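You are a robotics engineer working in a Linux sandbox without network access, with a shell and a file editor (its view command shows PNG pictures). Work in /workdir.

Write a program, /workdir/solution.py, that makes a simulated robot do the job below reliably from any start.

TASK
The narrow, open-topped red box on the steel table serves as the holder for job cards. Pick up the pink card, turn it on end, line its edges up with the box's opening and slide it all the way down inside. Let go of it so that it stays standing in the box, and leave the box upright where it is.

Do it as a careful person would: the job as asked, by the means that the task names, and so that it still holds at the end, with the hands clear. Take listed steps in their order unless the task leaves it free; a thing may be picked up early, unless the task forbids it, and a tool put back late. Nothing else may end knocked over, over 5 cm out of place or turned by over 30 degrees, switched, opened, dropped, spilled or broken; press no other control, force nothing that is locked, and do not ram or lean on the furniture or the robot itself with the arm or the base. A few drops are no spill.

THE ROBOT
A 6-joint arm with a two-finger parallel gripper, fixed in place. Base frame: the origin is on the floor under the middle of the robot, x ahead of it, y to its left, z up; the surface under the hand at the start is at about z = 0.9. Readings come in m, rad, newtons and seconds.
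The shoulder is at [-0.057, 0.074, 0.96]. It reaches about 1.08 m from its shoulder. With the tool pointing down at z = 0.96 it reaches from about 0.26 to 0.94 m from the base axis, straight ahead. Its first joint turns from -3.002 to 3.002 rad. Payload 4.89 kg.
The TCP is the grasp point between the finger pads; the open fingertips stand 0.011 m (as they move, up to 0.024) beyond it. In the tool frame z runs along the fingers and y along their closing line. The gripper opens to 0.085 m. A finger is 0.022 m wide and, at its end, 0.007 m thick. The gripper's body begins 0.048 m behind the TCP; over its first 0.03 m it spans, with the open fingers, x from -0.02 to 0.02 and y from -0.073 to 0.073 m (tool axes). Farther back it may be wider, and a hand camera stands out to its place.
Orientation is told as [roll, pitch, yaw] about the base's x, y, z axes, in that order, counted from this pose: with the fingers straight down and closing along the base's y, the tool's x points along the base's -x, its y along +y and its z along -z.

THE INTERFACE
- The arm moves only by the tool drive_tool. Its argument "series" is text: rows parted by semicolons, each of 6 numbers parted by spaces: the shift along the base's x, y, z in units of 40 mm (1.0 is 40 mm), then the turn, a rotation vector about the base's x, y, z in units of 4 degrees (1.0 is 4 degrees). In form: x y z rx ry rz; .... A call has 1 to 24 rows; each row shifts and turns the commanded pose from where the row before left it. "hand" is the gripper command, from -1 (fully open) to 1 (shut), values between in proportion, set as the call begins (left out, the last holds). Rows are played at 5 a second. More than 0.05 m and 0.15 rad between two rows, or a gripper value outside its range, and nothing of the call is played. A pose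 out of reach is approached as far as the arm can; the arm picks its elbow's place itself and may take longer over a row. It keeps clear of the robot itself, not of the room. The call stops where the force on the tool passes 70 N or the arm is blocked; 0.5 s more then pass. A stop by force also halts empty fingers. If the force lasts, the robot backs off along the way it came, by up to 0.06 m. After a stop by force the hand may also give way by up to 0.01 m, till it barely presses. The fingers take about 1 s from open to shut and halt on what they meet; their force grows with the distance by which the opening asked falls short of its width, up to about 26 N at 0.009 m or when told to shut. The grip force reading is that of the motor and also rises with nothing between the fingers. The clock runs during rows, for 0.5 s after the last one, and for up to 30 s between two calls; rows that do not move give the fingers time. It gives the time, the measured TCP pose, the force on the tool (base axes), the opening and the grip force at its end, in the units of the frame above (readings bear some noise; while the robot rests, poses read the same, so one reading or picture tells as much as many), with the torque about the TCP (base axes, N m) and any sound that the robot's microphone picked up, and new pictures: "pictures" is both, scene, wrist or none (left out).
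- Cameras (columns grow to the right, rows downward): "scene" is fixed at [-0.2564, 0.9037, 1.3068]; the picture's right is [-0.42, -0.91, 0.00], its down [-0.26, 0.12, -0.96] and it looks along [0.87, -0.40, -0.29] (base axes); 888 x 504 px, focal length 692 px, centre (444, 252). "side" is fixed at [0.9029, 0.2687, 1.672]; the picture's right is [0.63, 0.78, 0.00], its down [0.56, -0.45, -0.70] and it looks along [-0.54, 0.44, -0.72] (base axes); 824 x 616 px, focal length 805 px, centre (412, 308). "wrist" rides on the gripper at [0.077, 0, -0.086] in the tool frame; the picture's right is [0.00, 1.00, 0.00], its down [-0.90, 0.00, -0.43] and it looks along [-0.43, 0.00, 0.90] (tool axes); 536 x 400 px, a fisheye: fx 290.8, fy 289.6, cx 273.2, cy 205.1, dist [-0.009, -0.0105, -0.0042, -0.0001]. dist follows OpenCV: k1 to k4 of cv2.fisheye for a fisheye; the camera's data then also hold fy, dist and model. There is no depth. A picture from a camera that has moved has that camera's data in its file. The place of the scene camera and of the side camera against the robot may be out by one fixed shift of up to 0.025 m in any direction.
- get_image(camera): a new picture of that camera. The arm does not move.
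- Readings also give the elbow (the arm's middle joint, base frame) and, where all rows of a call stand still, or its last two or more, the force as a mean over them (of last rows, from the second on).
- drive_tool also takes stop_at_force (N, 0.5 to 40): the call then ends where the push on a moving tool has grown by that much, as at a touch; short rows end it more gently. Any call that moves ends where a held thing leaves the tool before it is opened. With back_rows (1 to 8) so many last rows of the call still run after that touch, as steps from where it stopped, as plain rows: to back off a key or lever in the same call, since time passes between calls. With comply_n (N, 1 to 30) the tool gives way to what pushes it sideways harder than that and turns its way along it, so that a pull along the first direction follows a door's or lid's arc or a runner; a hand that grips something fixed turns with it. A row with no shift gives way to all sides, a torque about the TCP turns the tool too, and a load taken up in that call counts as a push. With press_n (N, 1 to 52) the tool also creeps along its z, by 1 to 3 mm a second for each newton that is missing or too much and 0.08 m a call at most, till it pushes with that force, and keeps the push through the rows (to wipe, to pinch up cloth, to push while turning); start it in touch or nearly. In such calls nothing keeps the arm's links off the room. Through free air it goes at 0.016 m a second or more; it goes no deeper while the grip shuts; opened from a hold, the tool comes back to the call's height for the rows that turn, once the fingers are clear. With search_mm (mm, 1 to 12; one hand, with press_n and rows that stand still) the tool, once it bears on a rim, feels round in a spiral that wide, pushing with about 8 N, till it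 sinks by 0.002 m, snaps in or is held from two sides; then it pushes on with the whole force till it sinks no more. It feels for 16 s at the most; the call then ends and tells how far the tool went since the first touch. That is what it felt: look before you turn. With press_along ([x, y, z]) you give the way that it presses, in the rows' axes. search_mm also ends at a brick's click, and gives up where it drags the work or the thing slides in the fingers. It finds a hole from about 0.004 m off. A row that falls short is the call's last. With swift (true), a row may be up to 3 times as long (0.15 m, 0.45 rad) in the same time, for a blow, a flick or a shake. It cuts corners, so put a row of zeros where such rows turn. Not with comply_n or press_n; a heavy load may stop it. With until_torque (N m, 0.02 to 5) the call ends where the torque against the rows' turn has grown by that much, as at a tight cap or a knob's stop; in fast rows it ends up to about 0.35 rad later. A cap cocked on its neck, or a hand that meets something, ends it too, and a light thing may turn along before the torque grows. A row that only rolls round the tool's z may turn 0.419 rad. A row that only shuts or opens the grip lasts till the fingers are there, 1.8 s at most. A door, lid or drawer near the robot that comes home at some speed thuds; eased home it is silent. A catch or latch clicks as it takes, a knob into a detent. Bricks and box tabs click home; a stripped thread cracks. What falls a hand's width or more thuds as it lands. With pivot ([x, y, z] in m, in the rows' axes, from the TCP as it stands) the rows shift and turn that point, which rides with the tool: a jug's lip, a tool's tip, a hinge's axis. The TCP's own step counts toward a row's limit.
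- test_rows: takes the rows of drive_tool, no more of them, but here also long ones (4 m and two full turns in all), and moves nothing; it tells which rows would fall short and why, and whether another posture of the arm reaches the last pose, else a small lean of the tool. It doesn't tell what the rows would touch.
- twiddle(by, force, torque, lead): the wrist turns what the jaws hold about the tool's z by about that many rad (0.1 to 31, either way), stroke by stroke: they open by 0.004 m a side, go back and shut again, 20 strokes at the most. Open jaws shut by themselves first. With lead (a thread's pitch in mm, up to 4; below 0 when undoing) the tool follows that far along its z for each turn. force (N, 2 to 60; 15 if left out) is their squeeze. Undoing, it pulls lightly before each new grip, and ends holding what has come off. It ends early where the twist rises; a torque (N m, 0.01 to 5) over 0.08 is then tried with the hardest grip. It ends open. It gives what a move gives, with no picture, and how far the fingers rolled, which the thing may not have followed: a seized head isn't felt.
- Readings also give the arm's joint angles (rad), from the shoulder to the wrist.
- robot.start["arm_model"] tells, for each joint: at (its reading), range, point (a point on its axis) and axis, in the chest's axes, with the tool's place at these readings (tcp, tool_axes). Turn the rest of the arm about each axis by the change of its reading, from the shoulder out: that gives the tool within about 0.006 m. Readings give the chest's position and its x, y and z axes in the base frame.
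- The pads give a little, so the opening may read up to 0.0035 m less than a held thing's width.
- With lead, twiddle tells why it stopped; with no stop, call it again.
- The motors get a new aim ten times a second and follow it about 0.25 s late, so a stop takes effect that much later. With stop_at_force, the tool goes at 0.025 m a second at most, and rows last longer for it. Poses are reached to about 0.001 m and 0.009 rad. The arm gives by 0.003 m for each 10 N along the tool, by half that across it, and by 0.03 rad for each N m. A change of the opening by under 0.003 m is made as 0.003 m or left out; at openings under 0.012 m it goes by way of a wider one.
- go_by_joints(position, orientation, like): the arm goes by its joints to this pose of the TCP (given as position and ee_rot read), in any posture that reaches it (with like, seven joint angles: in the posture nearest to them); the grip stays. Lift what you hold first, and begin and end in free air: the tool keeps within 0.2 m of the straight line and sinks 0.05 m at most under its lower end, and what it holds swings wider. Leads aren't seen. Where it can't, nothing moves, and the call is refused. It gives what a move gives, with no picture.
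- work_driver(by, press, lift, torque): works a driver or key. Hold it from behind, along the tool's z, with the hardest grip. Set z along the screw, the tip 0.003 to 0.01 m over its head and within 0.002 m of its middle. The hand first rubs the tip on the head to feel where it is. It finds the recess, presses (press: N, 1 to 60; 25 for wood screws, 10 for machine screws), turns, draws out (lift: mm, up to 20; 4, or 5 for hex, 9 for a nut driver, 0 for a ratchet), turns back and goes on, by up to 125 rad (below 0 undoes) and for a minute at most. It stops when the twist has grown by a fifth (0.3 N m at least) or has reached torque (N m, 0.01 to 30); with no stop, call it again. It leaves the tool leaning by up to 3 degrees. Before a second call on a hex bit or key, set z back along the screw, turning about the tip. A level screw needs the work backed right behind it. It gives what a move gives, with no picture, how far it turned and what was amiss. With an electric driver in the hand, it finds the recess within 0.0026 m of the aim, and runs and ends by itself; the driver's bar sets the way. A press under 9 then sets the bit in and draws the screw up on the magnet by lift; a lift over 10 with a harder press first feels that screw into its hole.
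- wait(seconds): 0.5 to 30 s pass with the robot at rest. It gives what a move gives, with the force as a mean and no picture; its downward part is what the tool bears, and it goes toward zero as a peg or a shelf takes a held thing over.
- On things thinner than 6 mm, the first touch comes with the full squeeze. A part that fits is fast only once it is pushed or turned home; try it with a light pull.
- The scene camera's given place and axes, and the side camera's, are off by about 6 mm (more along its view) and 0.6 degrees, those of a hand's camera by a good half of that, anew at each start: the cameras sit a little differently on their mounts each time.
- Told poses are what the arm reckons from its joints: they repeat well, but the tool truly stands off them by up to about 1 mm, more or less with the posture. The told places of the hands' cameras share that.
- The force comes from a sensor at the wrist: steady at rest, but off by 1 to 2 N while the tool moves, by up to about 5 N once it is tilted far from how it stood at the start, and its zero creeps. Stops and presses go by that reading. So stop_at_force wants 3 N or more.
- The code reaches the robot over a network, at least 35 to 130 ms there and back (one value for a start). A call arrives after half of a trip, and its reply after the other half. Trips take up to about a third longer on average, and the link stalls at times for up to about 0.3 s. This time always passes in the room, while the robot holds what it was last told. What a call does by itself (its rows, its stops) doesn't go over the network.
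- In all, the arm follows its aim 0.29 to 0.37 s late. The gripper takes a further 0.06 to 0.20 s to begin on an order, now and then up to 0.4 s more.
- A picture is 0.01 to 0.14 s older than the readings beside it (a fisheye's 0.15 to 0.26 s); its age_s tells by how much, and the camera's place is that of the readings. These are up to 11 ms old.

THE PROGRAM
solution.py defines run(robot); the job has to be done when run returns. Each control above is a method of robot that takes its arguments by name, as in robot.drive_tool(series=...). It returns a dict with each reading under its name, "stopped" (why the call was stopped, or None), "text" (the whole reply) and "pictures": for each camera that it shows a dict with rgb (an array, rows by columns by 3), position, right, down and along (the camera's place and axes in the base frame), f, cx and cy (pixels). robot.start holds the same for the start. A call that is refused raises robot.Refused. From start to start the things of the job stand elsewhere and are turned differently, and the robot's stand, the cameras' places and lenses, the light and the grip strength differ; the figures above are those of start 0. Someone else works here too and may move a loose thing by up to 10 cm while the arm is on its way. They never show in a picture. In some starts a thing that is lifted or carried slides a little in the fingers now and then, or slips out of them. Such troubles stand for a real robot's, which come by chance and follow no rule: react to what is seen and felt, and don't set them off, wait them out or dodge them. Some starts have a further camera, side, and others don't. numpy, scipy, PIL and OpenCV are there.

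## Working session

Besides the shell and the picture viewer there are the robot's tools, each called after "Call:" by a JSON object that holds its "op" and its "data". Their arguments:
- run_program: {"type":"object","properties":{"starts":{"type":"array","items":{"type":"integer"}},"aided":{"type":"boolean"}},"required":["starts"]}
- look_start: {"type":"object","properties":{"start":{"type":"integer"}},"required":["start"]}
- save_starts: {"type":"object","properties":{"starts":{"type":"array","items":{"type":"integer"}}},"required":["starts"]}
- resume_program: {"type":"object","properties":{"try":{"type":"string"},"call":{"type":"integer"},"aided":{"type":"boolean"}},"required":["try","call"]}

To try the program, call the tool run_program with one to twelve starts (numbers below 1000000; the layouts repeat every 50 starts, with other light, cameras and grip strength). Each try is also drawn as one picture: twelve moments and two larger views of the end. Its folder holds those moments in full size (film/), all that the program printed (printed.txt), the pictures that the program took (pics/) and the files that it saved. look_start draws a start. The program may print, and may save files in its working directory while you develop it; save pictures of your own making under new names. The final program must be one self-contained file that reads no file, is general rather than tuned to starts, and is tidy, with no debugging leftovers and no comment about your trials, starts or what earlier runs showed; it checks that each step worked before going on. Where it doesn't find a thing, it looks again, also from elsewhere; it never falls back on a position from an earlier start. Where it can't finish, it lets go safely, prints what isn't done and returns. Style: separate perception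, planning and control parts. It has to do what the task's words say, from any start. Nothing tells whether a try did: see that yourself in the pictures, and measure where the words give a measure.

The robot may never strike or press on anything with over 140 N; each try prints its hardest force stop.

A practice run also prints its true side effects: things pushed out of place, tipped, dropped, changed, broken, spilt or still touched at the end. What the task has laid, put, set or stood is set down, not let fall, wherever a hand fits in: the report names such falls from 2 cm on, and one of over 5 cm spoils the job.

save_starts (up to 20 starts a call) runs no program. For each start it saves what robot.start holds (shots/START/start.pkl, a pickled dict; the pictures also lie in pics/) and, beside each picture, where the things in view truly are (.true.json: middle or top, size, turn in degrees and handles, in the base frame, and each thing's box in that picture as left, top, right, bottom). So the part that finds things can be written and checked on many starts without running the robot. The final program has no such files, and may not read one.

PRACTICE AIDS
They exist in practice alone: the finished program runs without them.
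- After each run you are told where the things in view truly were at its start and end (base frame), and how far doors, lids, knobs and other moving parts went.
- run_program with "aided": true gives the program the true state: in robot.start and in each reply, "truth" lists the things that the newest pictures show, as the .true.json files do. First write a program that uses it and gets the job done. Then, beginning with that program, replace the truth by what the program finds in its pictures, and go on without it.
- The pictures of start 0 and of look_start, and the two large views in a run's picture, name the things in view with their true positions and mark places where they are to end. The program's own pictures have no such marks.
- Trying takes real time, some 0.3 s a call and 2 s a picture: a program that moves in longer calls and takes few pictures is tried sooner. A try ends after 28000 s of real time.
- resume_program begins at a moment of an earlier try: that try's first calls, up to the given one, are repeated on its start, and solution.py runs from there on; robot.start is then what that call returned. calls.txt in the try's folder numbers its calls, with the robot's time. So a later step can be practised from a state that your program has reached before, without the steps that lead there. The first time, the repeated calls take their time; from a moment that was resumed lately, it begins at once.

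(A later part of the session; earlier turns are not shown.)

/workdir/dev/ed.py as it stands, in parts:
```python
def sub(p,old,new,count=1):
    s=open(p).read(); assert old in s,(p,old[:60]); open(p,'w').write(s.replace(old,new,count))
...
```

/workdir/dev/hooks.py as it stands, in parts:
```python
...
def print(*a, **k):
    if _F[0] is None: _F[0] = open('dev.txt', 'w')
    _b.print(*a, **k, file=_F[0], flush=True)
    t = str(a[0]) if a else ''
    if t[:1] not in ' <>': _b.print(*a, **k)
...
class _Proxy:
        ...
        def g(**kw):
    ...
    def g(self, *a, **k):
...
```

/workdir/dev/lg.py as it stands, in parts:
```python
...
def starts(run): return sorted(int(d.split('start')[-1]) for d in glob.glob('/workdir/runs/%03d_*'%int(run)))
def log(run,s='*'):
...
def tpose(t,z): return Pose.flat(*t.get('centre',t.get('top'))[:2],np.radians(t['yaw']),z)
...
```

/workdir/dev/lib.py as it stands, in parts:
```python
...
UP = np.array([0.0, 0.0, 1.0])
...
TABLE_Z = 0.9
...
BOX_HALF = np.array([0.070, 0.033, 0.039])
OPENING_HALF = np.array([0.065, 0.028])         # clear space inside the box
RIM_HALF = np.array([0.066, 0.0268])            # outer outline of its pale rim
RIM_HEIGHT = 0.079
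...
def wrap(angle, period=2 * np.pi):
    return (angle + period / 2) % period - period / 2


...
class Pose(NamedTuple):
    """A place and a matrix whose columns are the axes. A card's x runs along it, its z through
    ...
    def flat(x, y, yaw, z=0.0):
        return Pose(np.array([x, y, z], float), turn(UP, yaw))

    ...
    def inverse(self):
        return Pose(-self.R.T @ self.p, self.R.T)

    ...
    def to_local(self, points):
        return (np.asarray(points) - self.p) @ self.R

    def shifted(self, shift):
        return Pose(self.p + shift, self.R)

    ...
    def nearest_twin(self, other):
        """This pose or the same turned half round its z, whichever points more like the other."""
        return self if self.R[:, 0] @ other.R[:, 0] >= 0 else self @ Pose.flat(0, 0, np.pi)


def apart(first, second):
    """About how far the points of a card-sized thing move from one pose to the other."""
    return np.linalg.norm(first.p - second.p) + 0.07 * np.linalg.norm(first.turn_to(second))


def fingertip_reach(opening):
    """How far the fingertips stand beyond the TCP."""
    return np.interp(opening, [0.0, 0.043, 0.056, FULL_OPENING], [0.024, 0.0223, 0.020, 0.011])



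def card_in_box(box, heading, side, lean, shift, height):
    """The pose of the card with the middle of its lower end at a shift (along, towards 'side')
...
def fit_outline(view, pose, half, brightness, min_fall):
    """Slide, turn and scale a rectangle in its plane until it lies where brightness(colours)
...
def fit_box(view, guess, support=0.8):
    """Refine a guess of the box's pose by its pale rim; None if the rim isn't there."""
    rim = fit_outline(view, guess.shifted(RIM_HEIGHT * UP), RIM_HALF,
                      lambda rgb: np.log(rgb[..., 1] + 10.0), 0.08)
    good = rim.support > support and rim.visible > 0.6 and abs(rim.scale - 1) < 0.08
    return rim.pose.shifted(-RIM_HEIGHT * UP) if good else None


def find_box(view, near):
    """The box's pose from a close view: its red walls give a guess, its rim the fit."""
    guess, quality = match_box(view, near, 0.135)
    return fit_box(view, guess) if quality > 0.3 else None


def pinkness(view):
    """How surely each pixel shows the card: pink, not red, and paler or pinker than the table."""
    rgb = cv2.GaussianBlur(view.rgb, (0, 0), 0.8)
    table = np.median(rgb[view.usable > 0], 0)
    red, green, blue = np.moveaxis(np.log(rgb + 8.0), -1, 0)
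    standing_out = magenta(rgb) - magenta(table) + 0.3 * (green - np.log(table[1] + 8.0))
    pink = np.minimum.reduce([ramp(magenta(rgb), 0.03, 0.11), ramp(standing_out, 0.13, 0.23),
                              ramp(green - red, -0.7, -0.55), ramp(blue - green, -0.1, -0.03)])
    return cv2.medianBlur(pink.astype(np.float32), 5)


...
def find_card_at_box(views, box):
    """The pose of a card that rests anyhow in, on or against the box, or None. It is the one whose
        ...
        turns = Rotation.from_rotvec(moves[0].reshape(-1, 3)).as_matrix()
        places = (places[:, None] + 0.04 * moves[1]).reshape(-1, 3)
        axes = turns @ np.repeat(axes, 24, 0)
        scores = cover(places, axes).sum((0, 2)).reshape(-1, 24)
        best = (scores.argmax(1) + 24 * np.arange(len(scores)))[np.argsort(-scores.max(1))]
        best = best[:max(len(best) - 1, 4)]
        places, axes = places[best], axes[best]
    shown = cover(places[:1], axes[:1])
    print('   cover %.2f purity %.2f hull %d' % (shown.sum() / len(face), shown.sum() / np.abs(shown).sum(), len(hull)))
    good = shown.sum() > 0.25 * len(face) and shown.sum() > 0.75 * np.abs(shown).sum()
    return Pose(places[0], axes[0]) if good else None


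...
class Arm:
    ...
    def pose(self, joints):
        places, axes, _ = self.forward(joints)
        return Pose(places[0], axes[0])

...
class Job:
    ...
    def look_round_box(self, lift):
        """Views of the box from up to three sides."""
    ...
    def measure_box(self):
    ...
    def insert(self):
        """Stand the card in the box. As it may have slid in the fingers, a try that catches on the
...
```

```bash
cd /workdir; cat src/d_control.py; head -60 runs/027_start51/dev.txt
```

```text
# ======================================================================================
# Control
# ======================================================================================

ATTEMPTS = 10
EMPTY_WIDTH = 0.0007
PRESS_FORCE = 11.0
TOUCH_FORCE = 4.0
STILL = np.zeros(6)


class Setback(Exception):
    """A step didn't work."""


class Mover:
    """Plays paths on the robot and keeps its latest readings."""

    def __init__(self, robot):
        self.robot = robot
        self.arm = Arm(robot.start)
        self.opening = FULL_OPENING
        self._note(robot.start)

    def _note(self, reply):
        axes = Rotation.from_euler("xyz", reply["ee_rot"]).as_matrix() @ TOOL_DOWN
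        self.tool = Pose(np.array(reply["position"]), axes)
        self.joints = np.array(reply["joint angles"])[self.arm.moving]
        self.force = np.array(reply["ft_force"])
        self.width = reply["gripper_width"]
        return reply["stopped"]

    def _rows(self, poses, shift, angle):
        """Rows from where the tool stands through the poses, none longer than the given steps."""
        dense = sweep([self.tool, *poses], shift / 4, angle / 4)
        rows, last = [], dense[0]
        for pose, following in zip(dense[1:], [*dense[2:], None]):
            if (following is None or np.linalg.norm(following.p - last.p) > shift
                    or np.linalg.norm(last.turn_to(following)) > angle):
                rows.append(np.append((pose.p - last.p) / 0.04, last.turn_to(pose) / np.radians(4)))
                last = pose
        return rows

    @staticmethod
    def _series(rows):
        return ";".join(" ".join(f"{value:.5f}" for value in row) for row in rows)

    def _play(self, rows, **options):
        """Play the rows; returns why the robot stopped early, or None."""
        for first in range(0, len(rows), 24):
            reply = self.robot.drive_tool(series=self._series(rows[first:first + 24]), **options)
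            if self._note(reply):
                return reply["stopped"]
        return None

    def can_follow(self, poses):
        """Whether the robot itself finds the poses in reach."""
        rows = self._rows(poses, 0.04, 0.13)
        if len(rows) > 24:
            rows = self._rows(poses, 0.04 * len(rows) / 17, 0.13 * len(rows) / 17)[:24]
        return not self.robot.test_rows(series=self._series(rows)).get("would fall short")

    def move(self, *poses, shift=0.03, angle=0.1):
        """Go through the poses in free air."""
        stopped = self._play(self._rows(poses, shift, angle) + [STILL])
        if stopped:
            raise Setback(f"a move was stopped ({stopped})")
        if (np.linalg.norm(poses[-1].p - self.tool.p) > 0.012
                or np.linalg.norm(self.tool.turn_to(poses[-1])) > 0.06):
            raise Setback("the arm fell short of a pose")

    def feel(self, *poses, shift=0.003):
        """Go slowly through the poses; True if something was touched on the way."""
        return bool(self._play(self._rows(poses, shift, 0.02), stop_at_force=TOUCH_FORCE))

    def press(self, *poses):
        """Push down, while going through the poses if there are any; False if stopped early."""
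        rows = self._rows(poses, 0.008, 0.05) + [STILL] if poses else [STILL] * 6
        return not self._play(rows, press_n=PRESS_FORCE, press_along=[0, 0, -1])

    def lift_off(self):
        """End a press gently. The robot takes the card for a held thing and stops as it stays."""
        self._play(self._rows([self.tool.shifted(0.015 * UP)], 0.003, 0.1))
        self.move(self.tool.shifted(0.05 * UP))

    def set_opening(self, opening):
        self.opening = opening
        self._play([STILL] * 6, hand=1 - 2 * opening / FULL_OPENING)

    def rest(self):
        self._note(self.robot.wait(seconds=0.5))


class Eyes:
    """The cameras, with what has been learnt of how they sit."""

    def __init__(self, robot, mover):
        self.robot, self.mover = robot, mover
        pictures = robot.start["pictures"]
        self.fixed_names = [name for name in ("side", "scene") if name in pictures]
        self.wrist_error = np.zeros(3)
        self.mount = mover.tool.inverse() @ View(pictures["wrist"]).pose

    def _picture(self, name):
        return self.robot.get_image(camera=name)["pictures"][name]

    def wrist(self):
        self.mover.rest()
        shift = self.mover.tool.R @ self.mount.R @ self.wrist_error
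        return View(self._picture("wrist"), shift, self.mover.tool, self.mover.width)

    def fixed(self):
        return [View(self._picture(name)) for name in self.fixed_names]


class Job:
    """The steps of the job. Each checks its outcome and raises Setback if it didn't work."""

    def __init__(self, robot):
        self.mover = Mover(robot)
        self.eyes = Eyes(robot, self.mover)
        self.card = self.box = self.edge = self.table = None
        self.box_measured = self.edge_measured = False
        self.pick = None        # where and how the card is to be taken
        self.grip = None        # the held card in the tool frame
        self.taken = None       # the tool's pose when it took the card at the table's edge
        self.was_held = False
        self.way_out = []       # poses that lead from a tight place to free air

    @property
    def space(self):
        return Space(self.mover.arm, self.mover.opening, self.edge, self.box, self.card, self.grip)

    # ---- getting about ----

    def travel(self, goals):
        """Go to the first of the joint goals that a clear route leads to."""
        for goal in goals[:5]:
            route = plan_route(self.space, self.mover.joints, goal)
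            poses = [] if route is None else [self.mover.arm.pose(joints) for joints in route]
            if poses and self.mover.can_follow(poses):
                speed = 1.0 if self.grip is None else 0.7
                return self.mover.move(*poses, shift=0.04 * speed, angle=0.13 * speed)
        raise Setback("no clear route was found")

    def travel_to(self, pose):
        goal = self.mover.arm.solve(pose)
        self.travel([] if goal is None else [goal])

    def look(self, target, distance, lines, **options):
        self.travel(plan_look(self.space, self.eyes.mount, self.mover.joints, lines, target, distance,
                              **options))
        return self.eyes.wrist()

    def look_down(self, place, facing=None):
        return self.look(np.array([*place[:2], TABLE_Z]), 0.28, sight_lines(0.0, 0.25), facing=facing)

    def second_view(self, first, shift):
        """Step aside for a second view, and enter the pair in the table's map."""
        for step in (shift, shift * [1, -1, 1], 0.6 * shift):
            pose = self.mover.tool.shifted(step)
            if self.space.follow([pose], 0.02) is not None and self.mover.can_follow([pose]):
                self.mover.move(pose)
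                views = [first, self.eyes.wrist()]
                self.table.add(views, self.card)
                return views
        raise Setback("there is no room for a second view")

    # ---- finding things ----

    def spot_things(self):
        """Rough places of the card and the box, looking from elsewhere while one is missing."""
        card, boxes = None, []
        for bearing in (None, 0.7, 0.0, 1.2, -0.6):
            if bearing is None:
                views = [self.eyes.wrist()]
            else:
                place = turn(UP, bearing) @ [0.62, 0.0, 0.0] + TABLE_Z * UP
                views = [self.look(place, 0.45, sight_lines(0.3, 0.5), lift=0.15)]
            views += self.eyes.fixed()
            if not self.box_measured:
                boxes += [box for view in views for box in spot_boxes(view)]
                self.box = max(boxes, key=lambda box: box[1])[0] if boxes else self.box
            cards = (find_card(view, card_plane([0.5, 0.25]), 0.85) for view in views)
            card = card or next(filter(None, cards), None)
            if card and (boxes or self.box_measured):
                self.card = lying(card.pose)
                return
        raise Setback(f"the {'box' if card else 'card'} wasn't found")

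    def measure_card(self, view, radius=0.16):
        found = find_card(view, card_plane(self.card.p), radius)
        if not found:
            raise Setback("the card isn't where it was")
        self.card = lying(found.pose)
        return found.pose

    def survey(self):
        """Measure the card from two sides, which also sets the wrist camera right, then map the
        table from there to its edge."""
        outward, sideways = np.array([-1.0, 0.0, 0.0]), np.array([0.0, 1.0, 0.0])
        self.table = TableMap(self.card.p)
        view = self.look_down(self.card.p + 0.03 * outward + 0.03 * sideways, -outward)
        self.measure_card(view)
        _, view = self.second_view(view, 0.045 * outward - 0.06 * sideways)
        sightings = [(view, self.measure_card(view))]
        view = self.look_down(self.card.p - 0.07 * outward - 0.03 * sideways, outward)
        sightings.append((view, self.measure_card(view)))
        error = wrist_camera_error(sightings)
        if np.linalg.norm(error) > 0.015:
            raise Setback("the card was moved")
        self.eyes.wrist_error += error
        view = self.eyes.wrist()
        self.measure_card(view)
        for zigzag in (1, -1) * 4:
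            _, view = self.second_view(view, 0.07 * outward + 0.055 * zigzag * sideways)
            edge = self.table.rough_edge()
            if edge and edge.to_local(view.pose.p)[0] < 0.13:
                self.edge, self.edge_measured = edge, False
                return
        raise Setback("the table's edge wasn't found")

    def edge_known_at(self, place):
        return self.edge_measured and abs(self.edge.to_local(place)[1]) < 0.2

    def measure_edge(self, near):
        along = self.edge.to_local(near)[1]
        for aside in (0.03, 0.12, -0.08):
            view = self.look_down(self.edge.to_base([0.11, along + aside, 0.0]), -self.edge.R[:, 0])
            views = self.second_view(view, self.edge.R @ [-0.055, -0.05, 0.0])
            self.edge = self.table.rough_edge() or self.edge
            edge = fit_edge(views, self.edge, self.card)
            if edge:
                self.edge, self.edge_measured = edge, True
                return
        self.edge = None
        raise Setback("the table's edge couldn't be measured")

    def look_round_box(self, lift):
        """Views of the box from up to three sides."""
        lines = sight_lines(0.6, 0.8)
        for _ in range(3):
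            view = self.look(self.box.p + 0.055 * UP, 0.31, lines, lift=lift)
            yield view
            tried = unit((self.box.p - view.pose.p) * [1, 1, 0])
            lines = [line for line in lines if unit(line * [1, 1, 0]) @ tried < 0.7]

    def measure_box(self):
        self.box_measured = False
        for view in self.look_round_box(0.33):
            box = find_box(view, self.box.p)
            if box:
                self.box, self.box_measured = box, True
                return
        raise Setback("the box isn't where it was")

    def inspect_box(self):
        """The card's pose if it rests in, on or against the box; else None."""
        self.card = card_in_box(self.box, 0.0, 1, 0.0, (0.0, 0.0), FLOOR_HEIGHT)
        card = find_card_at_box(list(self.look_round_box(0.2)), self.box)
        self.card = card if card and card.p[2] > TABLE_Z + 0.012 else None
        return self.card

    # ---- sliding the card over the edge ----

    def look_at_card(self):
        place = self.card.p + 0.04 * self.edge.R[:, 0]
        self.measure_card(self.look_down(place, -self.edge.R[:, 0]))
        self.card = self.card.nearest_twin(self.edge)

    def card_is_at(self, expected):
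        """Measure the card under the fingers; False if it isn't close to the expected pose."""
        found = fit_card(self.eyes.wrist(), expected.shifted(CARD_HALF[2] * UP))
        self.card = lying(found.pose) if found else expected
        return bool(found) and apart(self.card, expected) < 0.012

    def slide(self, plan):
        """Drag the card with the fingertips, leg by leg, for as long as it is seen to follow."""
        mover = self.mover
        mover.set_opening(SLIDE_OPENING)
        self.travel_to((plan.cards[0] @ plan.hold).shifted(HOVER * UP))
        if not self.card_is_at(plan.cards[0]):
            return
        tool = self.card @ plan.hold
        self.way_out = [tool.shifted(HOVER * UP)]
        mover.move(tool.shifted(0.03 * UP))
        if not mover.feel(tool.shifted(-0.008 * UP)) or mover.tool.p[2] > tool.p[2] + 0.007:
            raise Setback("the card doesn't lie flat on the table")
        self.way_out = []
        follows = mover.press() and self.card_is_at(self.card)
        for goal in plan.cards[1:]:
            if follows and apart(self.card, goal) > 0.005:
                hold = self.card.inverse() @ mover.tool
                follows = mover.press(*[pose @ hold for pose in sweep([self.card, goal])])
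                follows &= self.card_is_at(mover.tool @ hold.inverse())
        mover.lift_off()

    def ready_to_take(self):
        return (self.edge.to_local(self.card.p)[0] < MIDDLE_INSIDE + 0.005 and grasp_joints(
            self.space, self.card, self.pick.side, grip_for(self.pick.slant)) is not None)

    def bring_to_edge(self):
        for _ in range(8):
            self.pick, slide = plan_approach(self.space, self.table, self.card)
            if slide is None:
                raise Setback("no way to the table's edge was found")
            if self.pick and not self.edge_known_at(self.pick.card.p):
                self.measure_edge(self.pick.card.p)
                continue
            self.slide(slide)
            self.look_at_card()
            if self.pick and self.ready_to_take():
                return
        raise Setback("the card didn't come to lie over the edge")

    # ---- taking it and standing it in the box ----

    def grasp(self, grip, tool, lifted):
        mover = self.mover
        if mover.feel(tool):
            raise Setback("the fingers met something on their way to the card")
        mover.set_opening(0.0)
        if not EMPTY_WIDTH < mover.width < 0.006:
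            raise Setback("the fingers didn't close on the card")
        self.card, self.grip, self.was_held, self.way_out = None, grip, True, []
        mover.move(lifted, shift=0.02)

    def take_from_table(self):
        self.spot_things()
        if self.edge is None:
            self.survey()
        else:
            self.look_at_card()
        self.measure_box()
        self.bring_to_edge()
        grip = grip_for(self.pick.slant)
        self.taken = gripped_pose(self.card, self.pick.side, grip)
        before, above, lifted = edge_waypoints(self.edge, self.taken)
        self.mover.set_opening(APPROACH_OPENING)
        self.travel_to(above)
        self.mover.move(before, shift=0.015)
        self.way_out = [before, above]
        self.grasp(grip, self.taken, lifted)

    def take_from_box(self):
        plan = plan_regrasp(self.space, self.card)
        if plan is None:
            raise Setback("the card leans on the box with no end free to take")
        grip, (before, tool, lifted) = plan
        self.mover.set_opening(REGRASP_OPENING)
        self.travel_to(before)
        self.taken, self.way_out = None, [before]
        self.grasp(grip, tool, lifted)

    def holds_card(self):
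        return self.grip is not None and self.mover.width > EMPTY_WIDTH

    def insertions(self):
        plans = plan_insertions(self.space, self.box, self.grip)
        if not plans:
            raise Setback("the box is out of reach with this grip")
        return sorted(plans, key=lambda plan: insertion_cost(plan, self.mover.joints))

    def line_up(self):
        """Carry the card over the box, making sure that this is still there; returns the way in."""
        self.travel([joints for plan in self.insertions() for joints in viewpoints(self.mover.arm, plan)])
        box = fit_box(self.eyes.wrist(), self.box, support=0.7)
        if box is None or apart(box, self.box) > 0.01:
            self.measure_box()
        plan = self.insertions()[0]
        self.travel_to(plan.poses[0])
        return plan

    def lower(self, poses):
        """Slide the card down until it meets something; True if that is the box's floor."""
        mover = self.mover
        touched = mover.feel(*poses, poses[-1].shifted(-0.014 * UP), shift=0.004)
        view = self.eyes.wrist()
        if not self.holds_card():
            raise Setback("the card slipped out of the fingers")
        if not touched or mover.tool.p[2] > poses[-1].p[2] + 0.025:
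            return False
        box, quality = match_box(view, self.box.p, 0.06)
        return quality > 0.5 and np.linalg.norm(box.p - self.box.p) < 0.03

    def insert(self):
        """Stand the card in the box. As it may have slid in the fingers, a try that catches on the
        way is followed by ones that aim a little nearer to one end of the opening."""
        mover = self.mover
        for aim in (0.0, 0.018, -0.018, 0.0):
            plan = self.line_up()
            poses = [pose.shifted(aim * plan.card.R[:, 1]) for pose in plan.poses]
            if self.lower(poses):
                offset = mover.tool.p - plan.poses[-1].p
                self.let_go(RELEASE_OPENING, [pose.shifted(offset) for pose in plan.retreat])
                return
            mover.move(*[pose for pose in poses[::-1] if pose.p[2] > mover.tool.p[2]], poses[0], shift=0.012)
        raise Setback("the card didn't reach the box's floor")

    def card_stands(self):
        card = self.inspect_box()
        return card is not None and stands_in(self.box, card)

    # ---- the whole, and the way back from a setback ----

    def attempt(self):
        if self.was_held and self.card_stands():
            return
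        if self.was_held and self.card:
            self.take_from_box()
        else:
            self.take_from_table()
        self.insert()
        if not self.card_stands():
            raise Setback("the card isn't seen standing in the box")

    def let_go(self, opening, way_out):
        """Open the fingers if they are shut, and take the hand away."""
        self.grip, self.way_out = None, []
        if self.mover.opening == 0.0:
            self.mover.set_opening(opening)
        self.mover.move(*way_out, shift=0.012)

    def put_back(self):
        """Lay a held card down where it was taken."""
        if self.holds_card() and self.taken:
            before, above, lifted = edge_waypoints(self.edge, self.taken)
            self.travel_to(lifted)
            self.mover.feel(self.taken)
            self.let_go(APPROACH_OPENING, [before, above])

    def clear_hand(self):
        """Set a card that is still held on whatever lies below it, and lift the hand clear."""
        tool = self.mover.tool
        if self.holds_card():
            self.mover.feel(tool.shifted((TABLE_Z - tool.p[2]) * UP))
        self.let_go(APPROACH_OPENING, self.way_out or [tool.shifted(0.04 * UP)])


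def succeeds(robot, step):
    try:
        step()
        return True
    except (Setback, robot.Refused) as setback:
        print(f"Setback: {setback}.")
        return False


def run(robot):
    job = Job(robot)
    for _ in range(ATTEMPTS):
        if succeeds(robot, job.attempt):
            print("Done: the card stands in the box.")
            return
        succeeds(robot, job.put_back)
        succeeds(robot, job.clear_hand)
    print("Not done: the card isn't seen standing in the box.")
      TRUE job card [0.496 0.422 0.962] yaw -4.0 tilt 102 [0.9, 1.025] 
      TRUE tea box [0.53  0.412 0.903] yaw 86.0 tilt None None 
> attempt
>>> inspect_box
    #2 t137.5 rows5  [0.5169, 0.4868, 1.1566] F [0.3, -1.2, -0.5] w 0.0445 0.1  
    #4 picture wrist
    #6 t143.1 rows18  [0.4551, 0.4264, 1.1559] F [-0.2, 0.4, -0.6] w 0.0445 0.0  
    #8 picture wrist
    #10 t146.9 rows9  [0.4927, 0.3477, 1.1571] F [0.1, 0.6, -0.5] w 0.0445 0.1  
    #12 picture wrist
   cover 1.07 purity 0.98 hull 646
<<< inspect_box cpu 1.2 | card err3 [ 1.1 -0.   0.7] tilt 77 | box err 0.1 -0.7 mm 0.3 deg | edge 0.2586 2.66 depth 0.2575 | werr [1.3766 2.2043]
>> take_from_box
    #13 t151.4 rows6 {'hand': 0.34} [0.4927, 0.3478, 1.1571] F [0.0, 0.7, -0.4] w 0.0283 0.1  
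    #15 t153.4 rows6  [0.5146, 0.3757, 1.0521] F [0.5, 0.0, 0.3] w 0.0283 0.1  
>>> grasp
    #16 t158.0 rows19 {'stop_at_force': 4.0} [0.5071, 0.413, 1.0128] F [0.7, 0.0, 0.9] w 0.0283 0.0  
    #17 t160.3 rows6 {'hand': 1.0} [0.5069, 0.4129, 1.0125] F [0.6, -0.5, 0.9] w 0.0025 22.7  
      TRUE job card [0.496 0.422 0.963] yaw -3.0 tilt 103 [0.9, 1.025] 
      TRUE tea box [0.535 0.412 0.903] yaw 87.0 tilt None None 
    #18 t162.5 rows7  [0.5081, 0.4127, 1.1217] F [0.4, 0.3, 0.1] w 0.0025 22.0  
      TRUE job card [0.496 0.422 1.067] yaw -8.0 tilt 103 [1.005, 1.13] INHAND [ 5.2 -0.3  0.1] ext 0.124
<<< grasp cpu 0.0 | card - | box err -4.9 -0.7 mm -0.7 deg | edge 0.2586 2.66  | werr [1.3766 2.2043]
<< take_from_box cpu 0.1 | card - | box err -4.9 -0.7 mm -0.7 deg | edge 0.2586 2.66  | werr [1.3766 2.2043]
>> insert
>>> line_up
    #20 t164.7 rows5  [0.5121, 0.3364, 1.1235] F [0.6, 0.2, -0.1] w 0.0025 21.7  
      TRUE job card [0.517 0.344 1.068] yaw -176.0 tilt 86 [1.004, 1.132] INHAND [ 4.6 -0.1 -0.4] ext 0.127
    #22 picture wrist
    #24 t168.0 rows5  [0.5216, 0.4037, 1.1233] F [0.4, -0.1, -0.2] w 0.0025 22.4  
      TRUE job card [0.526 0.412 1.068] yaw -172.0 tilt 86 [1.004, 1.132] INHAND [ 4.5 -0.4 -0.1] ext 0.127
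<<< line_up cpu 0.7 | card - | box err -4.9 -0.7 mm -0.7 deg | edge 0.2586 2.66  | werr [1.3766 2.2043]
>>> lower
    #25 t173.5 rows24 {'stop_at_force': 4.0} [0.5089, 0.4054, 1.0298] F [0.5, 0.4, -0.1] w 0.0025 21.8  
      TRUE job card [0.513 0.414 0.974] yaw -172.0 tilt 86 [0.91, 1.038] INHAND [ 4.9 -0.7  0.4] ext 0.127
    #26 t175.0 rows8 {'stop_at_force': 4.0} [0.507, 0.4055, 1.0222] F [0.6, 0.6, 0.8] w 0.0025 22.2 stopped in row 4: the force on the tool changed by as much as was asked; the commanded pose now lies on the row's line, as far along as the tool got 
      TRUE job card [0.512 0.414 0.967] yaw -177.0 tilt 86 [0.903, 1.03] INHAND [ 4.4 -0.7 -0.7] ext 0.127
      TRUE job card [0.512 0.413 0.967] yaw -178.0 tilt 86 [0.903, 1.031] INHAND [ 4.6  0.3 -0.5] ext 0.127
    #28 picture wrist
<<< lower cpu 0.2 | card - | box err -4.9 -0.7 mm -0.7 deg | edge 0.2586 2.66  | werr [1.3766 2.2043]
>>> let_go
    #29 t178.8 rows6 {'hand': -0.06} [0.5071, 0.4055, 1.0224] F [0.6, 0.3, 0.2] w 0.0448 0.1  
      TRUE job card [0.511 0.414 0.966] yaw 176.0 tilt 85 [0.903, 1.03] 
    #30 t181.5 rows10  [0.4792, 0.3538, 1.0994] F [0.6, 0.5, 0.2] w 0.0448 0.0  
<<< let_go cpu 0.0 | card - | box err -4.9 -0.7 mm -0.7 deg | edge 0.2586 2.66  | werr [1.3766 2.2043]
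<< insert cpu 0.8 | card - | box err -4.9 -0.7 mm -0.7 deg | edge 0.2586 2.66  | werr [1.3766 2.2043]
>>> inspect_box
    #32 t184.2 rows9  [0.4916, 0.3237, 1.1478] F [0.7, 0.5, -0.3] w 0.0448 0.2  
    #34 picture wrist
    #36 t188.9 rows13  [0.4574, 0.3873, 1.156] F [-0.1, 0.4, -1.0] w 0.0448 0.1  
    #38 picture wrist
    #40 t193.5 rows13  [0.4588, 0.4366, 1.1556] F [-0.3, -0.2, -1.3] w 0.0448 0.0  
    #42 picture wrist
   cover 0.37 purity 0.73 hull 357
<<< inspect_box cpu 1.1 | card - | box err -4.9 -0.7 mm -0.7 deg | edge 0.2586 2.66  | werr [1.3766 2.2043]
< attempt cpu 3.3 | card - | box err -4.9 -0.7 mm -0.7 deg | edge 0.2586 2.66  | werr [1.3766 2.2043]
Setback: the card isn't seen standing in the box.
> put_back
< put_back cpu 0.0 | card - | box err -4.9 -0.7 mm -0.7 deg | edge 0.2586 2.66  | werr [1.3766 2.2043]
> clear_hand
```

```bash
cd /workdir; cat dev/hooks.py dev/lg.py dev/ed.py dev/mkres.py dev/t_pr.py build.sh
```

```text
# ---- DEV HOOKS ----
import time as _time, pickle as _pickle, traceback as _tb
np.set_printoptions(precision=4, suppress=True, linewidth=200)
_T = {}
import builtins as _b
_F = [None]
def print(*a, **k):
    if _F[0] is None: _F[0] = open('dev.txt', 'w')
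    _b.print(*a, **k, file=_F[0], flush=True)
    t = str(a[0]) if a else ''
    if t[:1] not in ' <>': _b.print(*a, **k)
_LOG = []
class _Proxy:
    def __init__(s, robot):
        s._r = robot; s.start = robot.start; s.Refused = robot.Refused; s._last = {}; s._t = 0; s._n = 0; s._state = {k: robot.start[k] for k in ('position', 'ee_rot', 'gripper_width', 'joint angles', 'time_s')}
        s._truth(robot.start)
    def _truth(s, r):
        for t in r.get('truth') or []:
            if t['name'] in ('job card', 'tea box'):
                c = np.array(t.get('centre', t.get('top')))
                key = (*np.round(c[:2 if t['name'] == 'tea box' else 3], 4), round(t['yaw'], 1), t.get('tilt') or 0)
                _T[t['name']] = t
                if s._last.get(t['name']) != key:
                    s._last[t['name']] = key
                    print('      TRUE', t['name'], c, 'yaw', t['yaw'], 'tilt', t.get('tilt'), t.get('foot_top_z'), s._inhand(r, t, c))
    def _inhand(s, r, t, c):
        j = _JOB[0]
        if j is None or j.grip is None or t['name'] != 'job card' or 'position' not in r: return ''
        P = Pose(np.array(r['position']), Rotation.from_euler('xyz', r['ee_rot']).as_matrix() @ TOOL_DOWN) @ j.grip
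        return 'INHAND %s ext %.3f' % (np.round(1000 * P.to_local(c), 1), 2 * np.abs(P.R[2]) @ CARD_HALF)
    def __getattr__(s, name):
        f = getattr(s._r, name)
        def g(**kw):
            r = f(**kw); s._n += 1
            if name == 'drive_tool':
                o = {k: round(v, 2) for k, v in kw.items() if k not in ('series', 'press_along')}
                print('    #%d t%.1f rows%d' % (s._n, r['time_s'], kw['series'].count(';') + 1), o or '', r['position'], 'F', r['ft_force'], 'w', r['gripper_width'], r['gripper_force'], r['stopped'] or '', r.get('sound') or '')
            elif name == 'test_rows' and r.get('would fall short'):
                print('    #%d test_rows:' % s._n, str(r['would fall short'])[:200])
            elif name == 'get_image':
                print('    #%d picture' % s._n, kw['camera'])
                _LOG.append(dict(n=s._n, cam=kw['camera'], state=s._state, truth=r.get('truth'), step=list(_STACK), pic=r['pictures'][kw['camera']],
                                 job={k: (None if getattr(_JOB[0], k, None) is None else tuple(getattr(_JOB[0], k))) for k in ('card', 'box', 'edge', 'grip')}, werr=np.array(_JOB[0].eyes.wrist_error)))
            if 'position' in r:
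                s._state = {k: r[k] for k in ('position', 'ee_rot', 'gripper_width', 'joint angles', 'time_s')}
            s._truth(r)
            return r
        return g
_STACK = []; _JOB = [None]
def _err(P, name):
    t = _T.get(name)
    if P is None: return '-'
    if t is not None and abs(P.R[2, 2]) < 0.99: return 'err3 %s tilt %.0f' % (np.round(1000 * (P.p - np.array(t['centre'])), 1), np.degrees(np.arccos(abs(P.R[2, 2]))))
    if t is None: return '%s %.1f' % (P.p, np.degrees(P.yaw))
    c = np.array(t.get('centre', t.get('top')))
    return 'err %.1f %.1f mm %.1f deg' % (*(1000 * (P.p - c)[:2]), np.degrees(wrap(P.yaw - np.radians(t['yaw']), np.pi)))
def _wrap(name):
    f = getattr(Job, name)
    def g(self, *a, **k):
        _JOB[0] = self; t0 = _time.process_time(); _STACK.append(name)
        if name not in _QUIET: print('>' * len(_STACK), name)
        try:
            return f(self, *a, **k)
        finally:
            if name not in _QUIET:
                e = self.edge
                print('<' * len(_STACK), name, 'cpu %.1f' % (_time.process_time() - t0), '| card', _err(self.card, 'job card'), '| box', _err(self.box, 'tea box'),
                      '| edge', '-' if e is None else '%.4f %.2f' % (e.p @ e.R[:, 0], np.degrees(e.yaw)),
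                      '' if e is None or self.card is None else 'depth %.4f' % e.to_local(self.card.p)[0], '| werr', 1000 * self.eyes.wrist_error[:2])
            _STACK.pop()
    setattr(Job, name, g)
_QUIET = ('travel', 'travel_to', 'look', 'look_down', 'second_view', 'measure_card', 'edge_known_at', 'ready_to_take', 'insertions', 'holds_card', 'look_round_box', 'card_stands')
for _n, _f in list(vars(Job).items()):
    if callable(_f) and not _n.startswith('_') and not isinstance(_f, (staticmethod, property)):
        _wrap(_n)
def _show(name, fmt):
    f = globals()[name]
    def g(*a, **k):
        r = f(*a, **k)
        if r is not None:
            print('   ', name, fmt(r, a))
        return r
    globals()[name] = g
0 and _show('plan_slide', lambda r, a: 'cost %.2f hold %.0f ' % (r.cost, np.degrees(r.hold.yaw)) + ' '.join('(%.3f %.3f %.0f)' % (*c.p[:2], np.degrees(c.yaw)) for c in r.cards))
0 and _show('plan_picks', lambda r, a: '%d ' % len(r) + ' '.join('(c%.2f y%.2f yaw%.0f sl%.0f s%d)' % (p.cost, p.card.p[1], np.degrees(p.card.yaw), np.degrees(p.slant), p.side) for p in r[:3]))
_show('plan_approach', lambda r, a: ('-' if r[0] is None else 'pick c%.2f y%.2f yaw%.0f sl%.0f s%d' % (r[0].cost, r[0].card.p[1], np.degrees(r[0].card.yaw), np.degrees(r[0].slant), r[0].side)) + (' none' if r[1] is None else ' slide cost %.2f hold %.0f ' % (r[1].cost, np.degrees(r[1].hold.yaw)) + ' '.join('(%.3f %.3f %.0f)' % (*c.p[:2], np.degrees(c.yaw)) for c in r[1].cards)))
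_run = run
def run(robot):
    try:
        _run(_Proxy(robot))
    except Exception:
        print('CRASH ' + _tb.format_exc()[-500:])
    finally:
        c = _T.get('job card')
        if c: _b.print('END tilt', c.get('tilt'), c.get('foot_top_z'))
        for e in _LOG:
            ok, e['pic']['rgb'] = cv2.imencode('.png', np.ascontiguousarray(e['pic']['rgb']))
        _pickle.dump(dict(log=_LOG, start={k: v for k, v in robot.start.items()}), open('log.pkl', 'wb'))
import sys,glob,pickle; sys.path.insert(0,'/workdir/dev')
from u import *
from lib import *
def tool_of(st): return Pose(np.array(st['position']),Rotation.from_euler('xyz',st['ee_rot']).as_matrix()@TOOL_DOWN)
def starts(run): return sorted(int(d.split('start')[-1]) for d in glob.glob('/workdir/runs/%03d_*'%int(run)))
def log(run,s='*'):
    d=glob.glob('/workdir/runs/%03d_start%s'%(int(run),s))[0]
    L=pickle.load(open((glob.glob(d+'/log.pkl')+glob.glob(d+'/*/log.pkl'))[0],'rb'))
    for e in L['log']:
        e['pic']['rgb']=cv2.imdecode(e['pic']['rgb'],1); e['tool']=tool_of(e['state'])
        e['job']={k:(None if v is None else Pose(*v)) for k,v in e['job'].items()}
        if e['cam']=='wrist':
            R=View(e['pic']).pose.R; e['view']=View(e['pic'],R@e['werr'],e['tool'],e['state']['gripper_width'])
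        else: e['view']=View(e['pic'])
        e['T']={}
        for t in e['truth'] or []: e['T'][t['name']]=t
    return L['log'],L['start']
def tpose(t,z): return Pose.flat(*t.get('centre',t.get('top'))[:2],np.radians(t['yaw']),z)
def draw(im,view,pts,col=(0,255,0),sc=1):
    px,ok=view.project(np.asarray(pts))
    for p,o in zip(px.reshape(-1,2),ok.reshape(-1)):
        if o and abs(p).max()<5000: cv2.circle(im,(int(round(p[0]*sc*16)),int(round(p[1]*sc*16))),12,col,-1,cv2.LINE_AA,4)
def rect(P,half,n=12):
    c=np.array([[-1,-1,0],[1,-1,0],[1,1,0],[-1,1,0],[-1,-1,0]])*[half[0],half[1],0]
    return P.to_base(np.vstack([np.linspace(a,b,n) for a,b in zip(c,c[1:])]))
def sub(p,old,new,count=1):
    s=open(p).read(); assert old in s,(p,old[:60]); open(p,'w').write(s.replace(old,new,count))
def between(p,a,b,new):
    s=open(p).read(); i=s.index(a); j=s.index(b,i) if b else len(s); open(p,'w').write(s[:i]+new+s[j:])
A,B,B2,C,D=['/workdir/src/'+f for f in ('a_geometry.py','b_perception.py','b2_perception.py','c_planning.py','d_control.py')]
H='/workdir/dev/hooks.py'
"""usage: mkres.py run start call [extra python]; appends the job's state at that call to a dev build"""
import sys,subprocess; sys.path.insert(0,'/workdir/dev')
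subprocess.run(['/workdir/build.sh','dev'])
from lg import *
run,s,call=map(int,sys.argv[1:4]); L,st=log(run,s)
e=[e for e in L if e['n']<=call][-1]; P=lambda k: 'None' if e['job'][k] is None else 'Pose(np.array(%r), np.array(%r))'%(e['job'][k].p.tolist(),e['job'][k].R.tolist())
open('/workdir/solution.py','a').write('''
_init = Job.__init__
def _init2(self, robot):
    _JOB[0] = self; self.grip = None
    robot.start['pictures'] = {n: robot._r.get_image(camera=n)['pictures'][n] for n in %r}
    _init(self, robot)
    self.box, self.edge = %s, %s
    self.box_measured = self.edge_measured = self.was_held = True
    self.eyes.wrist_error = np.array(%r); self.mover.opening = round(self.mover.width, 2)
    self.table = TableMap(self.box.p)
    %s
Job.__init__ = _init2
'''%(list(st['pictures']),P('box'),P('edge'),e['werr'].tolist(),(sys.argv[4] if len(sys.argv)>4 else '').replace('GRIP',P('grip'))))
import sys,time; sys.path.insert(0,'/workdir/dev')
from lg import *
ims=[]
for run,s in eval(sys.argv[1]):
    L,_=log(run,s)
    idx=[i for i,e in enumerate(L) if {'card_stands','inspect_box'}&set(e['step'])]
    groups=[]
    for i in idx:
        if groups and groups[-1][-1]==i-1 and len(groups[-1])<3: groups[-1].append(i)
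        else: groups.append([i])
    for g in groups:
        es=[L[i] for i in g]; box=es[0]['job']['box']; t0=time.process_time()
        c=find_card_at_box([e['view'] for e in es],box)
        t=next((e['T']['job card'] for e in es if 'job card' in e['T']),None)
        print(run,s,len(es),'%.1fs'%(time.process_time()-t0),None if c is None else (c.p.round(3),'tilt %.0f'%np.degrees(np.arccos(abs(c.R[2,2]))),'ext %.3f'%(2*np.abs(c.R[2])@CARD_HALF)),'true',t and (t['centre'],t['tilt'],t.get('foot_top_z')))
        for e in es:
            v=e['view']; px,_=v.project(box.p+0.07*UP); x,y=px.astype(int); x=np.clip(x,100,436); y=np.clip(y,100,300)
            im=e['pic']['rgb'].copy()
            if c: draw(im,v,rect(c,CARD_HALF,8))
            ims.append(np.hstack([im[y-100:y+100,x-100:x+100],np.repeat((255*pinkness(v)).astype(np.uint8)[y-100:y+100,x-100:x+100,None],3,-1)]))
save('/tmp/a.png',grid(ims[:20],4))
#!/bin/bash
cd /workdir
python3 - "$1" <<'P'
import sys
parts=[open('src/'+f).read().strip('\n') for f in ('a_geometry.py','b_perception.py','b2_perception.py','c_planning.py','d_control.py')]
s='\n\n\n'.join(parts)+'\n'
open('dev/lib.py','w').write(s)
open('solution.py','w').write(s+(open('dev/hooks.py').read() if sys.argv[1]!='final' else ''))
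P
python3 -c "import ast;ast.parse(open('/workdir/solution.py').read())"
```

```bash
cd /workdir; sed -n 180,255p src/c_planning.py; ./build.sh dev; python dev/t_pr.py "[(27,51)]"
```

```text
        """The room to the things around; -1 where the arm meets itself."""
        around, own = self.rooms(joints, table)
        return np.where(own > 0, around, -1.0)

    def follow(self, poses, margin, table=True):
        """Joint angles for the poses if all are in reach and clear by the margin, else None."""
        path = self.arm.solve_path(poses)
        return path if path is not None and self.clearance(path, table).min() >= margin else None


def joint_distance(a, b):
    return np.linalg.norm((a - b) * JOINT_WEIGHTS, axis=-1)


def subdivide(waypoints, step=0.1):
    pieces = [np.linspace(a, b, int(np.abs(b - a).sum() / step) + 2)[1:]
              for a, b in zip(waypoints, waypoints[1:])]
    return np.vstack(pieces)


def exposure(space, joints):
    """For rows of joint angles, a cost for holding the card high, or near or off the table's edge."""
    if space.grip is None:
        return np.zeros(len(joints))
    places, axes, _ = space.arm.forward(joints)
    middles = places + axes @ space.grip.p
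    return 30 * np.maximum(0.15 - space.depth(middles), 0) + 8 * (middles[:, 2] - TABLE_Z)


def plan_route(space, start, goal):
    """A clear joint path from start to goal, or None. The straight one is bent, by a few sine waves
    to each joint, until it keeps its margins, which may be smaller near a tight start or goal."""
    share, orders = np.linspace(0, 1, 60)[:, None], np.arange(1, 7)
    straight, waves = start + share * (goal - start), np.sin(np.pi * share * orders)
    length = max(joint_distance(start, goal), 0.3)
    tension = 2.2 * np.outer(orders, JOINT_WEIGHTS).ravel() / np.sqrt(length)

    def rooms(joints):
        return np.column_stack([*space.rooms(joints), 0.1 * space.arm.leeway(joints)])

    ends = np.array([start, goal])
    least = rooms(ends) - 0.006

    def lack(joints):
        near_ends = least + 0.05 * joint_distance(joints[:, None], ends)[..., None]
        return np.minimum(near_ends.min(1), [TRAVEL_MARGIN, 0.0, 0.0]) - rooms(joints)

    def faults(joints, stiffness):
        return np.column_stack([stiffness * np.maximum(lack(joints) + 0.004, 0),
                                0.15 * exposure(space, joints)])

    def residuals(bends, stiffness):
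        return np.append(faults(straight + waves @ bends.reshape(-1, 6), stiffness), tension * bends)

    def slopes(bends, stiffness):
        probes = straight + waves @ bends.reshape(-1, 6) + 1e-3 * np.eye(7, 6, -1)[:, None]
        values = faults(probes.reshape(-1, 6), stiffness).reshape(7, len(share), -1)
        rows = np.einsum("jnf,nk->nfkj", (values[1:] - values[0]) / 1e-3, waves)
        return np.vstack([rows.reshape(-1, len(bends)), np.diag(tension)])

    if space.grip is None and lack(straight).max() <= 0:
        return straight
    unfold = np.pi / 2 - ends[:, 4].mean()
    for bow in ([0, -0.3, 0, 0, 0.5 * unfold, 0], np.zeros(6), [0, -0.6, 0.2, 0, unfold, 0]):
        bends = np.append(bow, np.zeros(len(tension) - 6))
        for stiffness in (40, 300):
            bends = optimize.least_squares(residuals, bends, slopes, args=(stiffness,), ftol=1e-3,
                                           max_nfev=25).x
        path = straight + waves @ bends.reshape(-1, 6)
        if lack(subdivide(path)).max() <= 0:
            return path
    return None


def plan_look(space, mount, start, lines, target, distance, facing=None, lift=0.0):
    """Joint angles that aim the wrist camera at the target along one of the sight lines, the first
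   cover 1.07 purity 0.99 hull 646
27 51 3 1.0s (array([0.496, 0.422, 0.963]), 'tilt 77', 'ext 0.124') true ([0.496, 0.422, 0.962], 102, [0.9, 1.025])
   cover 0.37 purity 0.73 hull 357
27 51 3 1.0s None true ([0.511, 0.414, 0.966], 85, [0.903, 1.03])
   cover 0.50 purity 0.86 hull 309
27 51 3 1.0s (array([0.513, 0.412, 0.967]), 'tilt 84', 'ext 0.127') true ([0.511, 0.414, 0.966], 85, [0.903, 1.03])
```

View /tmp/a.png

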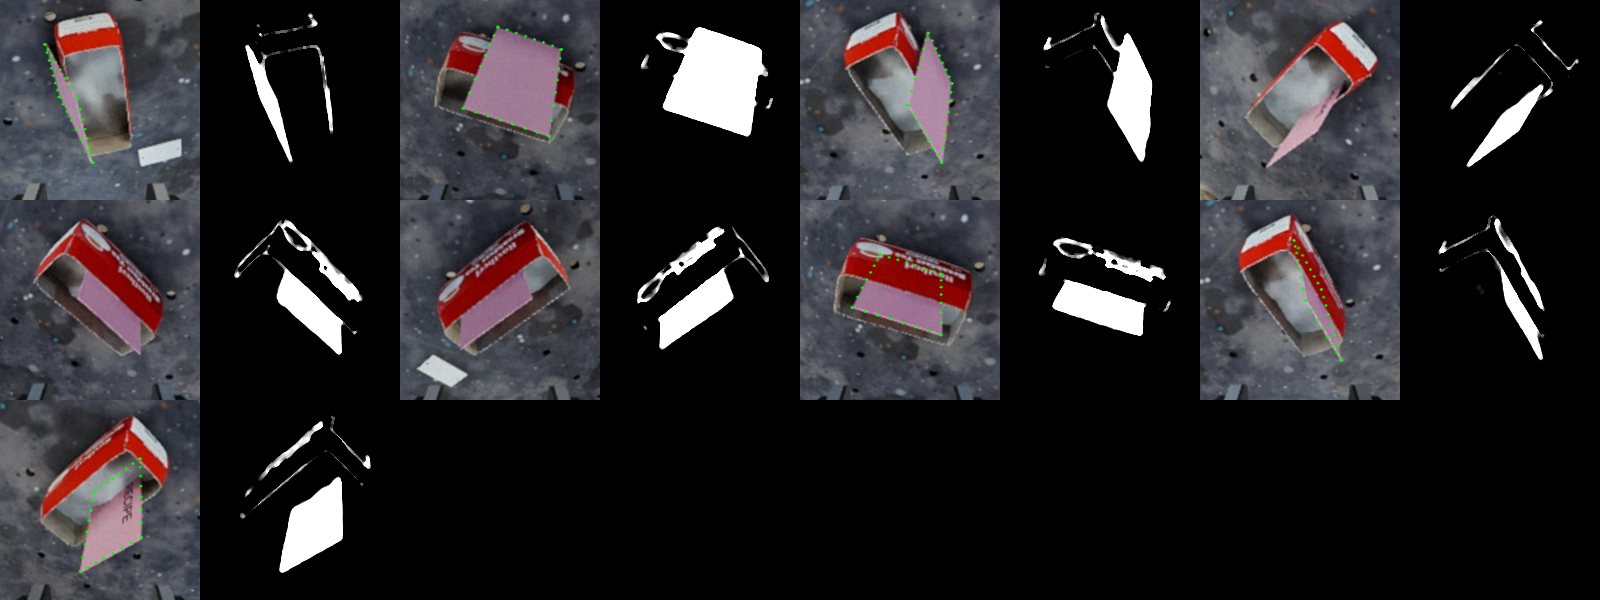

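```bash
cd /workdir; cat > dev/t_rf.py <<'E'
import sys,time; sys.path.insert(0,'/workdir/dev')
from lg import *
step=set(sys.argv[2].split(','))
for run in eval(sys.argv[1]):
  for s in starts(run):
    L,_=log(run,s); tb=None; out=[]
    for e in L:
        tb=e['T'].get('tea box',tb)
        if e['cam']=='wrist' and e['step'] and e['step'][-1] in step and tb:
            T=tpose(tb,TABLE_Z); g=e['job']['box']
            rim=fit_outline(e['view'],g.shifted(RIM_HEIGHT*UP),RIM_HALF,lambda rgb: np.log(rgb[...,1]+10.0),0.08)
            d=T.to_local(rim.pose.p)*1000
            out.append('(%.1f %.1f %.1f° s%.2f v%.2f k%.2f)'%(d[0],d[1],np.degrees(wrap(rim.pose.yaw-T.yaw,np.pi)),rim.support,rim.visible,rim.scale))
    print(run,s,*out)
E
ls runs | cut -c1-3 | uniq | tr '\n' ' '; python dev/t_rf.py "[21,27]" line_up; python dev/t_rf.py "[21,27]" inspect_box,card_stands,attempt
```

```text
003 004 005 006 007 008 009 010 011 012 013 014 015 016 017 018 019 020 021 022 023 024 025 026 027 21 51 (-3.9 1.0 0.2° s0.94 v1.00 k1.01)
21 56 (-3.7 0.7 0.2° s0.96 v1.00 k0.99)
21 60 (-3.3 0.9 0.3° s0.93 v1.00 k1.02)
21 69 (4.6 0.4 -0.1° s0.94 v1.00 k0.99)
21 70 (2.2 2.2 0.1° s0.96 v1.00 k1.02)
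21 73 (3.1 1.1 -0.1° s0.77 v1.00 k1.01)
21 74 (-1.3 0.9 0.3° s0.93 v1.00 k1.02)
21 79 (-4.0 0.9 -0.4° s0.89 v1.00 k1.01)
27 51 (2.4 0.0 0.5° s0.93 v1.00 k1.02)
21 51
21 56
21 60
21 69
21 70
21 73
21 74
21 79
27 51
```

```bash
cd /workdir; sed -i "s/e\['step'\]\[-1\] in step/step\&set(e['step'])/" dev/t_rf.py; python dev/t_rf.py "[21,22,23,24,25,26,27]" inspect_box,card_stands
```

```text
21 51 (-2.6 -0.6 0.2° s0.69 v1.00 k1.01) (-0.2 -1.6 -0.1° s0.73 v1.00 k1.02) (0.7 1.4 0.1° s0.96 v1.00 k1.02)
21 56 (-1.7 0.9 -0.0° s0.70 v1.00 k1.00)
21 60 (-2.0 1.1 0.3° s0.95 v1.00 k1.03)
21 69 (0.9 -0.1 0.6° s0.92 v1.00 k0.99)
21 70 (1.4 1.5 0.0° s0.94 v1.00 k1.03)
21 73 (0.1 3.2 0.3° s0.80 v1.00 k1.01)
21 74 (-2.0 0.0 0.1° s0.63 v1.00 k1.04) (-0.5 1.1 0.3° s0.76 v1.00 k1.02)
21 79 (-2.8 1.2 -0.3° s0.93 v1.00 k1.02)Traceback (most recent call last):
  File "/workdir/dev/t_rf.py", line 6, in <module>
    L,_=log(run,s); tb=None; out=[]
        ~~~^^^^^^^
  File "/workdir/dev/lg.py", line 8, in log
    L=pickle.load(open((glob.glob(d+'/log.pkl')+glob.glob(d+'/*/log.pkl'))[0],'rb'))
                       ~~~~~~~~~~~~~~~~~~~~~~~~~~~~~~~~~~~~~~~~~~~~~~~~~~~^^^
IndexError: list index out of range
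```

```bash
cd /workdir; python - <<'E'
import sys; sys.path.insert(0,'dev')
from ed import *
sub(B,"""    print('   cover %.2f purity %.2f hull %d' % (shown.sum() / len(face), shown.sum() / np.abs(shown).sum(), len(hull)))
""","")
sub(B,'''def pinkness(view):''','''def refit_box(views, guess):
    """The median of the box's poses in views where the card may hide some of its rim."""
    fits = [fit_box(view, guess, support=0.6) or find_box(view, guess.p) for view in views]
    fits = [guess.inverse() @ box.nearest_twin(guess) for box in fits if box]
    return guess @ Pose.flat(*np.median([[*fit.p[:2], fit.yaw] for fit in fits], 0)) if fits else guess


def pinkness(view):''')
sub(D,'''        card = find_card_at_box(list(self.look_round_box(0.2)), self.box)
''','''        views = list(self.look_round_box(0.2))
        self.box = refit_box(views, self.box)
        card = find_card_at_box(views, self.box)
''')
sub(D,'''        if box is None or apart(box, self.box) > 0.01:
            self.measure_box()
''','''        if box is None or apart(box, self.box) > 0.01:
            self.measure_box()
        elif abs(self.box.to_local(box.p)[1]) > 0.003:
            self.box = box
''')
sub(A,"OPENING_HALF = np.array([0.065, 0.028])         # clear space inside the box\n","")
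sub(A,"[0.024, 0.0223, 0.020, 0.011])\n\n\n\n","[0.024, 0.0223, 0.020, 0.011])\n\n\n")
sub('/workdir/dev/t_pr.py',"c=find_card_at_box(","box=refit_box([e['view'] for e in es],box); print(box.p); c=find_card_at_box(")
sub(H,"_run = run\n","""_fc = find_card_at_box
_run = run
""")
E
grep -n OPENING_HALF src/*; ./build.sh dev; python dev/t_pr.py "[(27,51)]"
```

```text
[0.53   0.4111 0.9   ]
27 51 3 0.9s (array([0.497, 0.422, 0.963]), 'tilt 78', 'ext 0.125') true ([0.496, 0.422, 0.962], 102, [0.9, 1.025])
[0.5356 0.412  0.9   ]
27 51 3 0.9s (array([0.512, 0.41 , 0.967]), 'tilt 84', 'ext 0.130') true ([0.511, 0.414, 0.966], 85, [0.903, 1.03])
[0.5354 0.4127 0.9   ]
27 51 3 0.9s (array([0.514, 0.412, 0.968]), 'tilt 83', 'ext 0.127') true ([0.511, 0.414, 0.966], 85, [0.903, 1.03])
```

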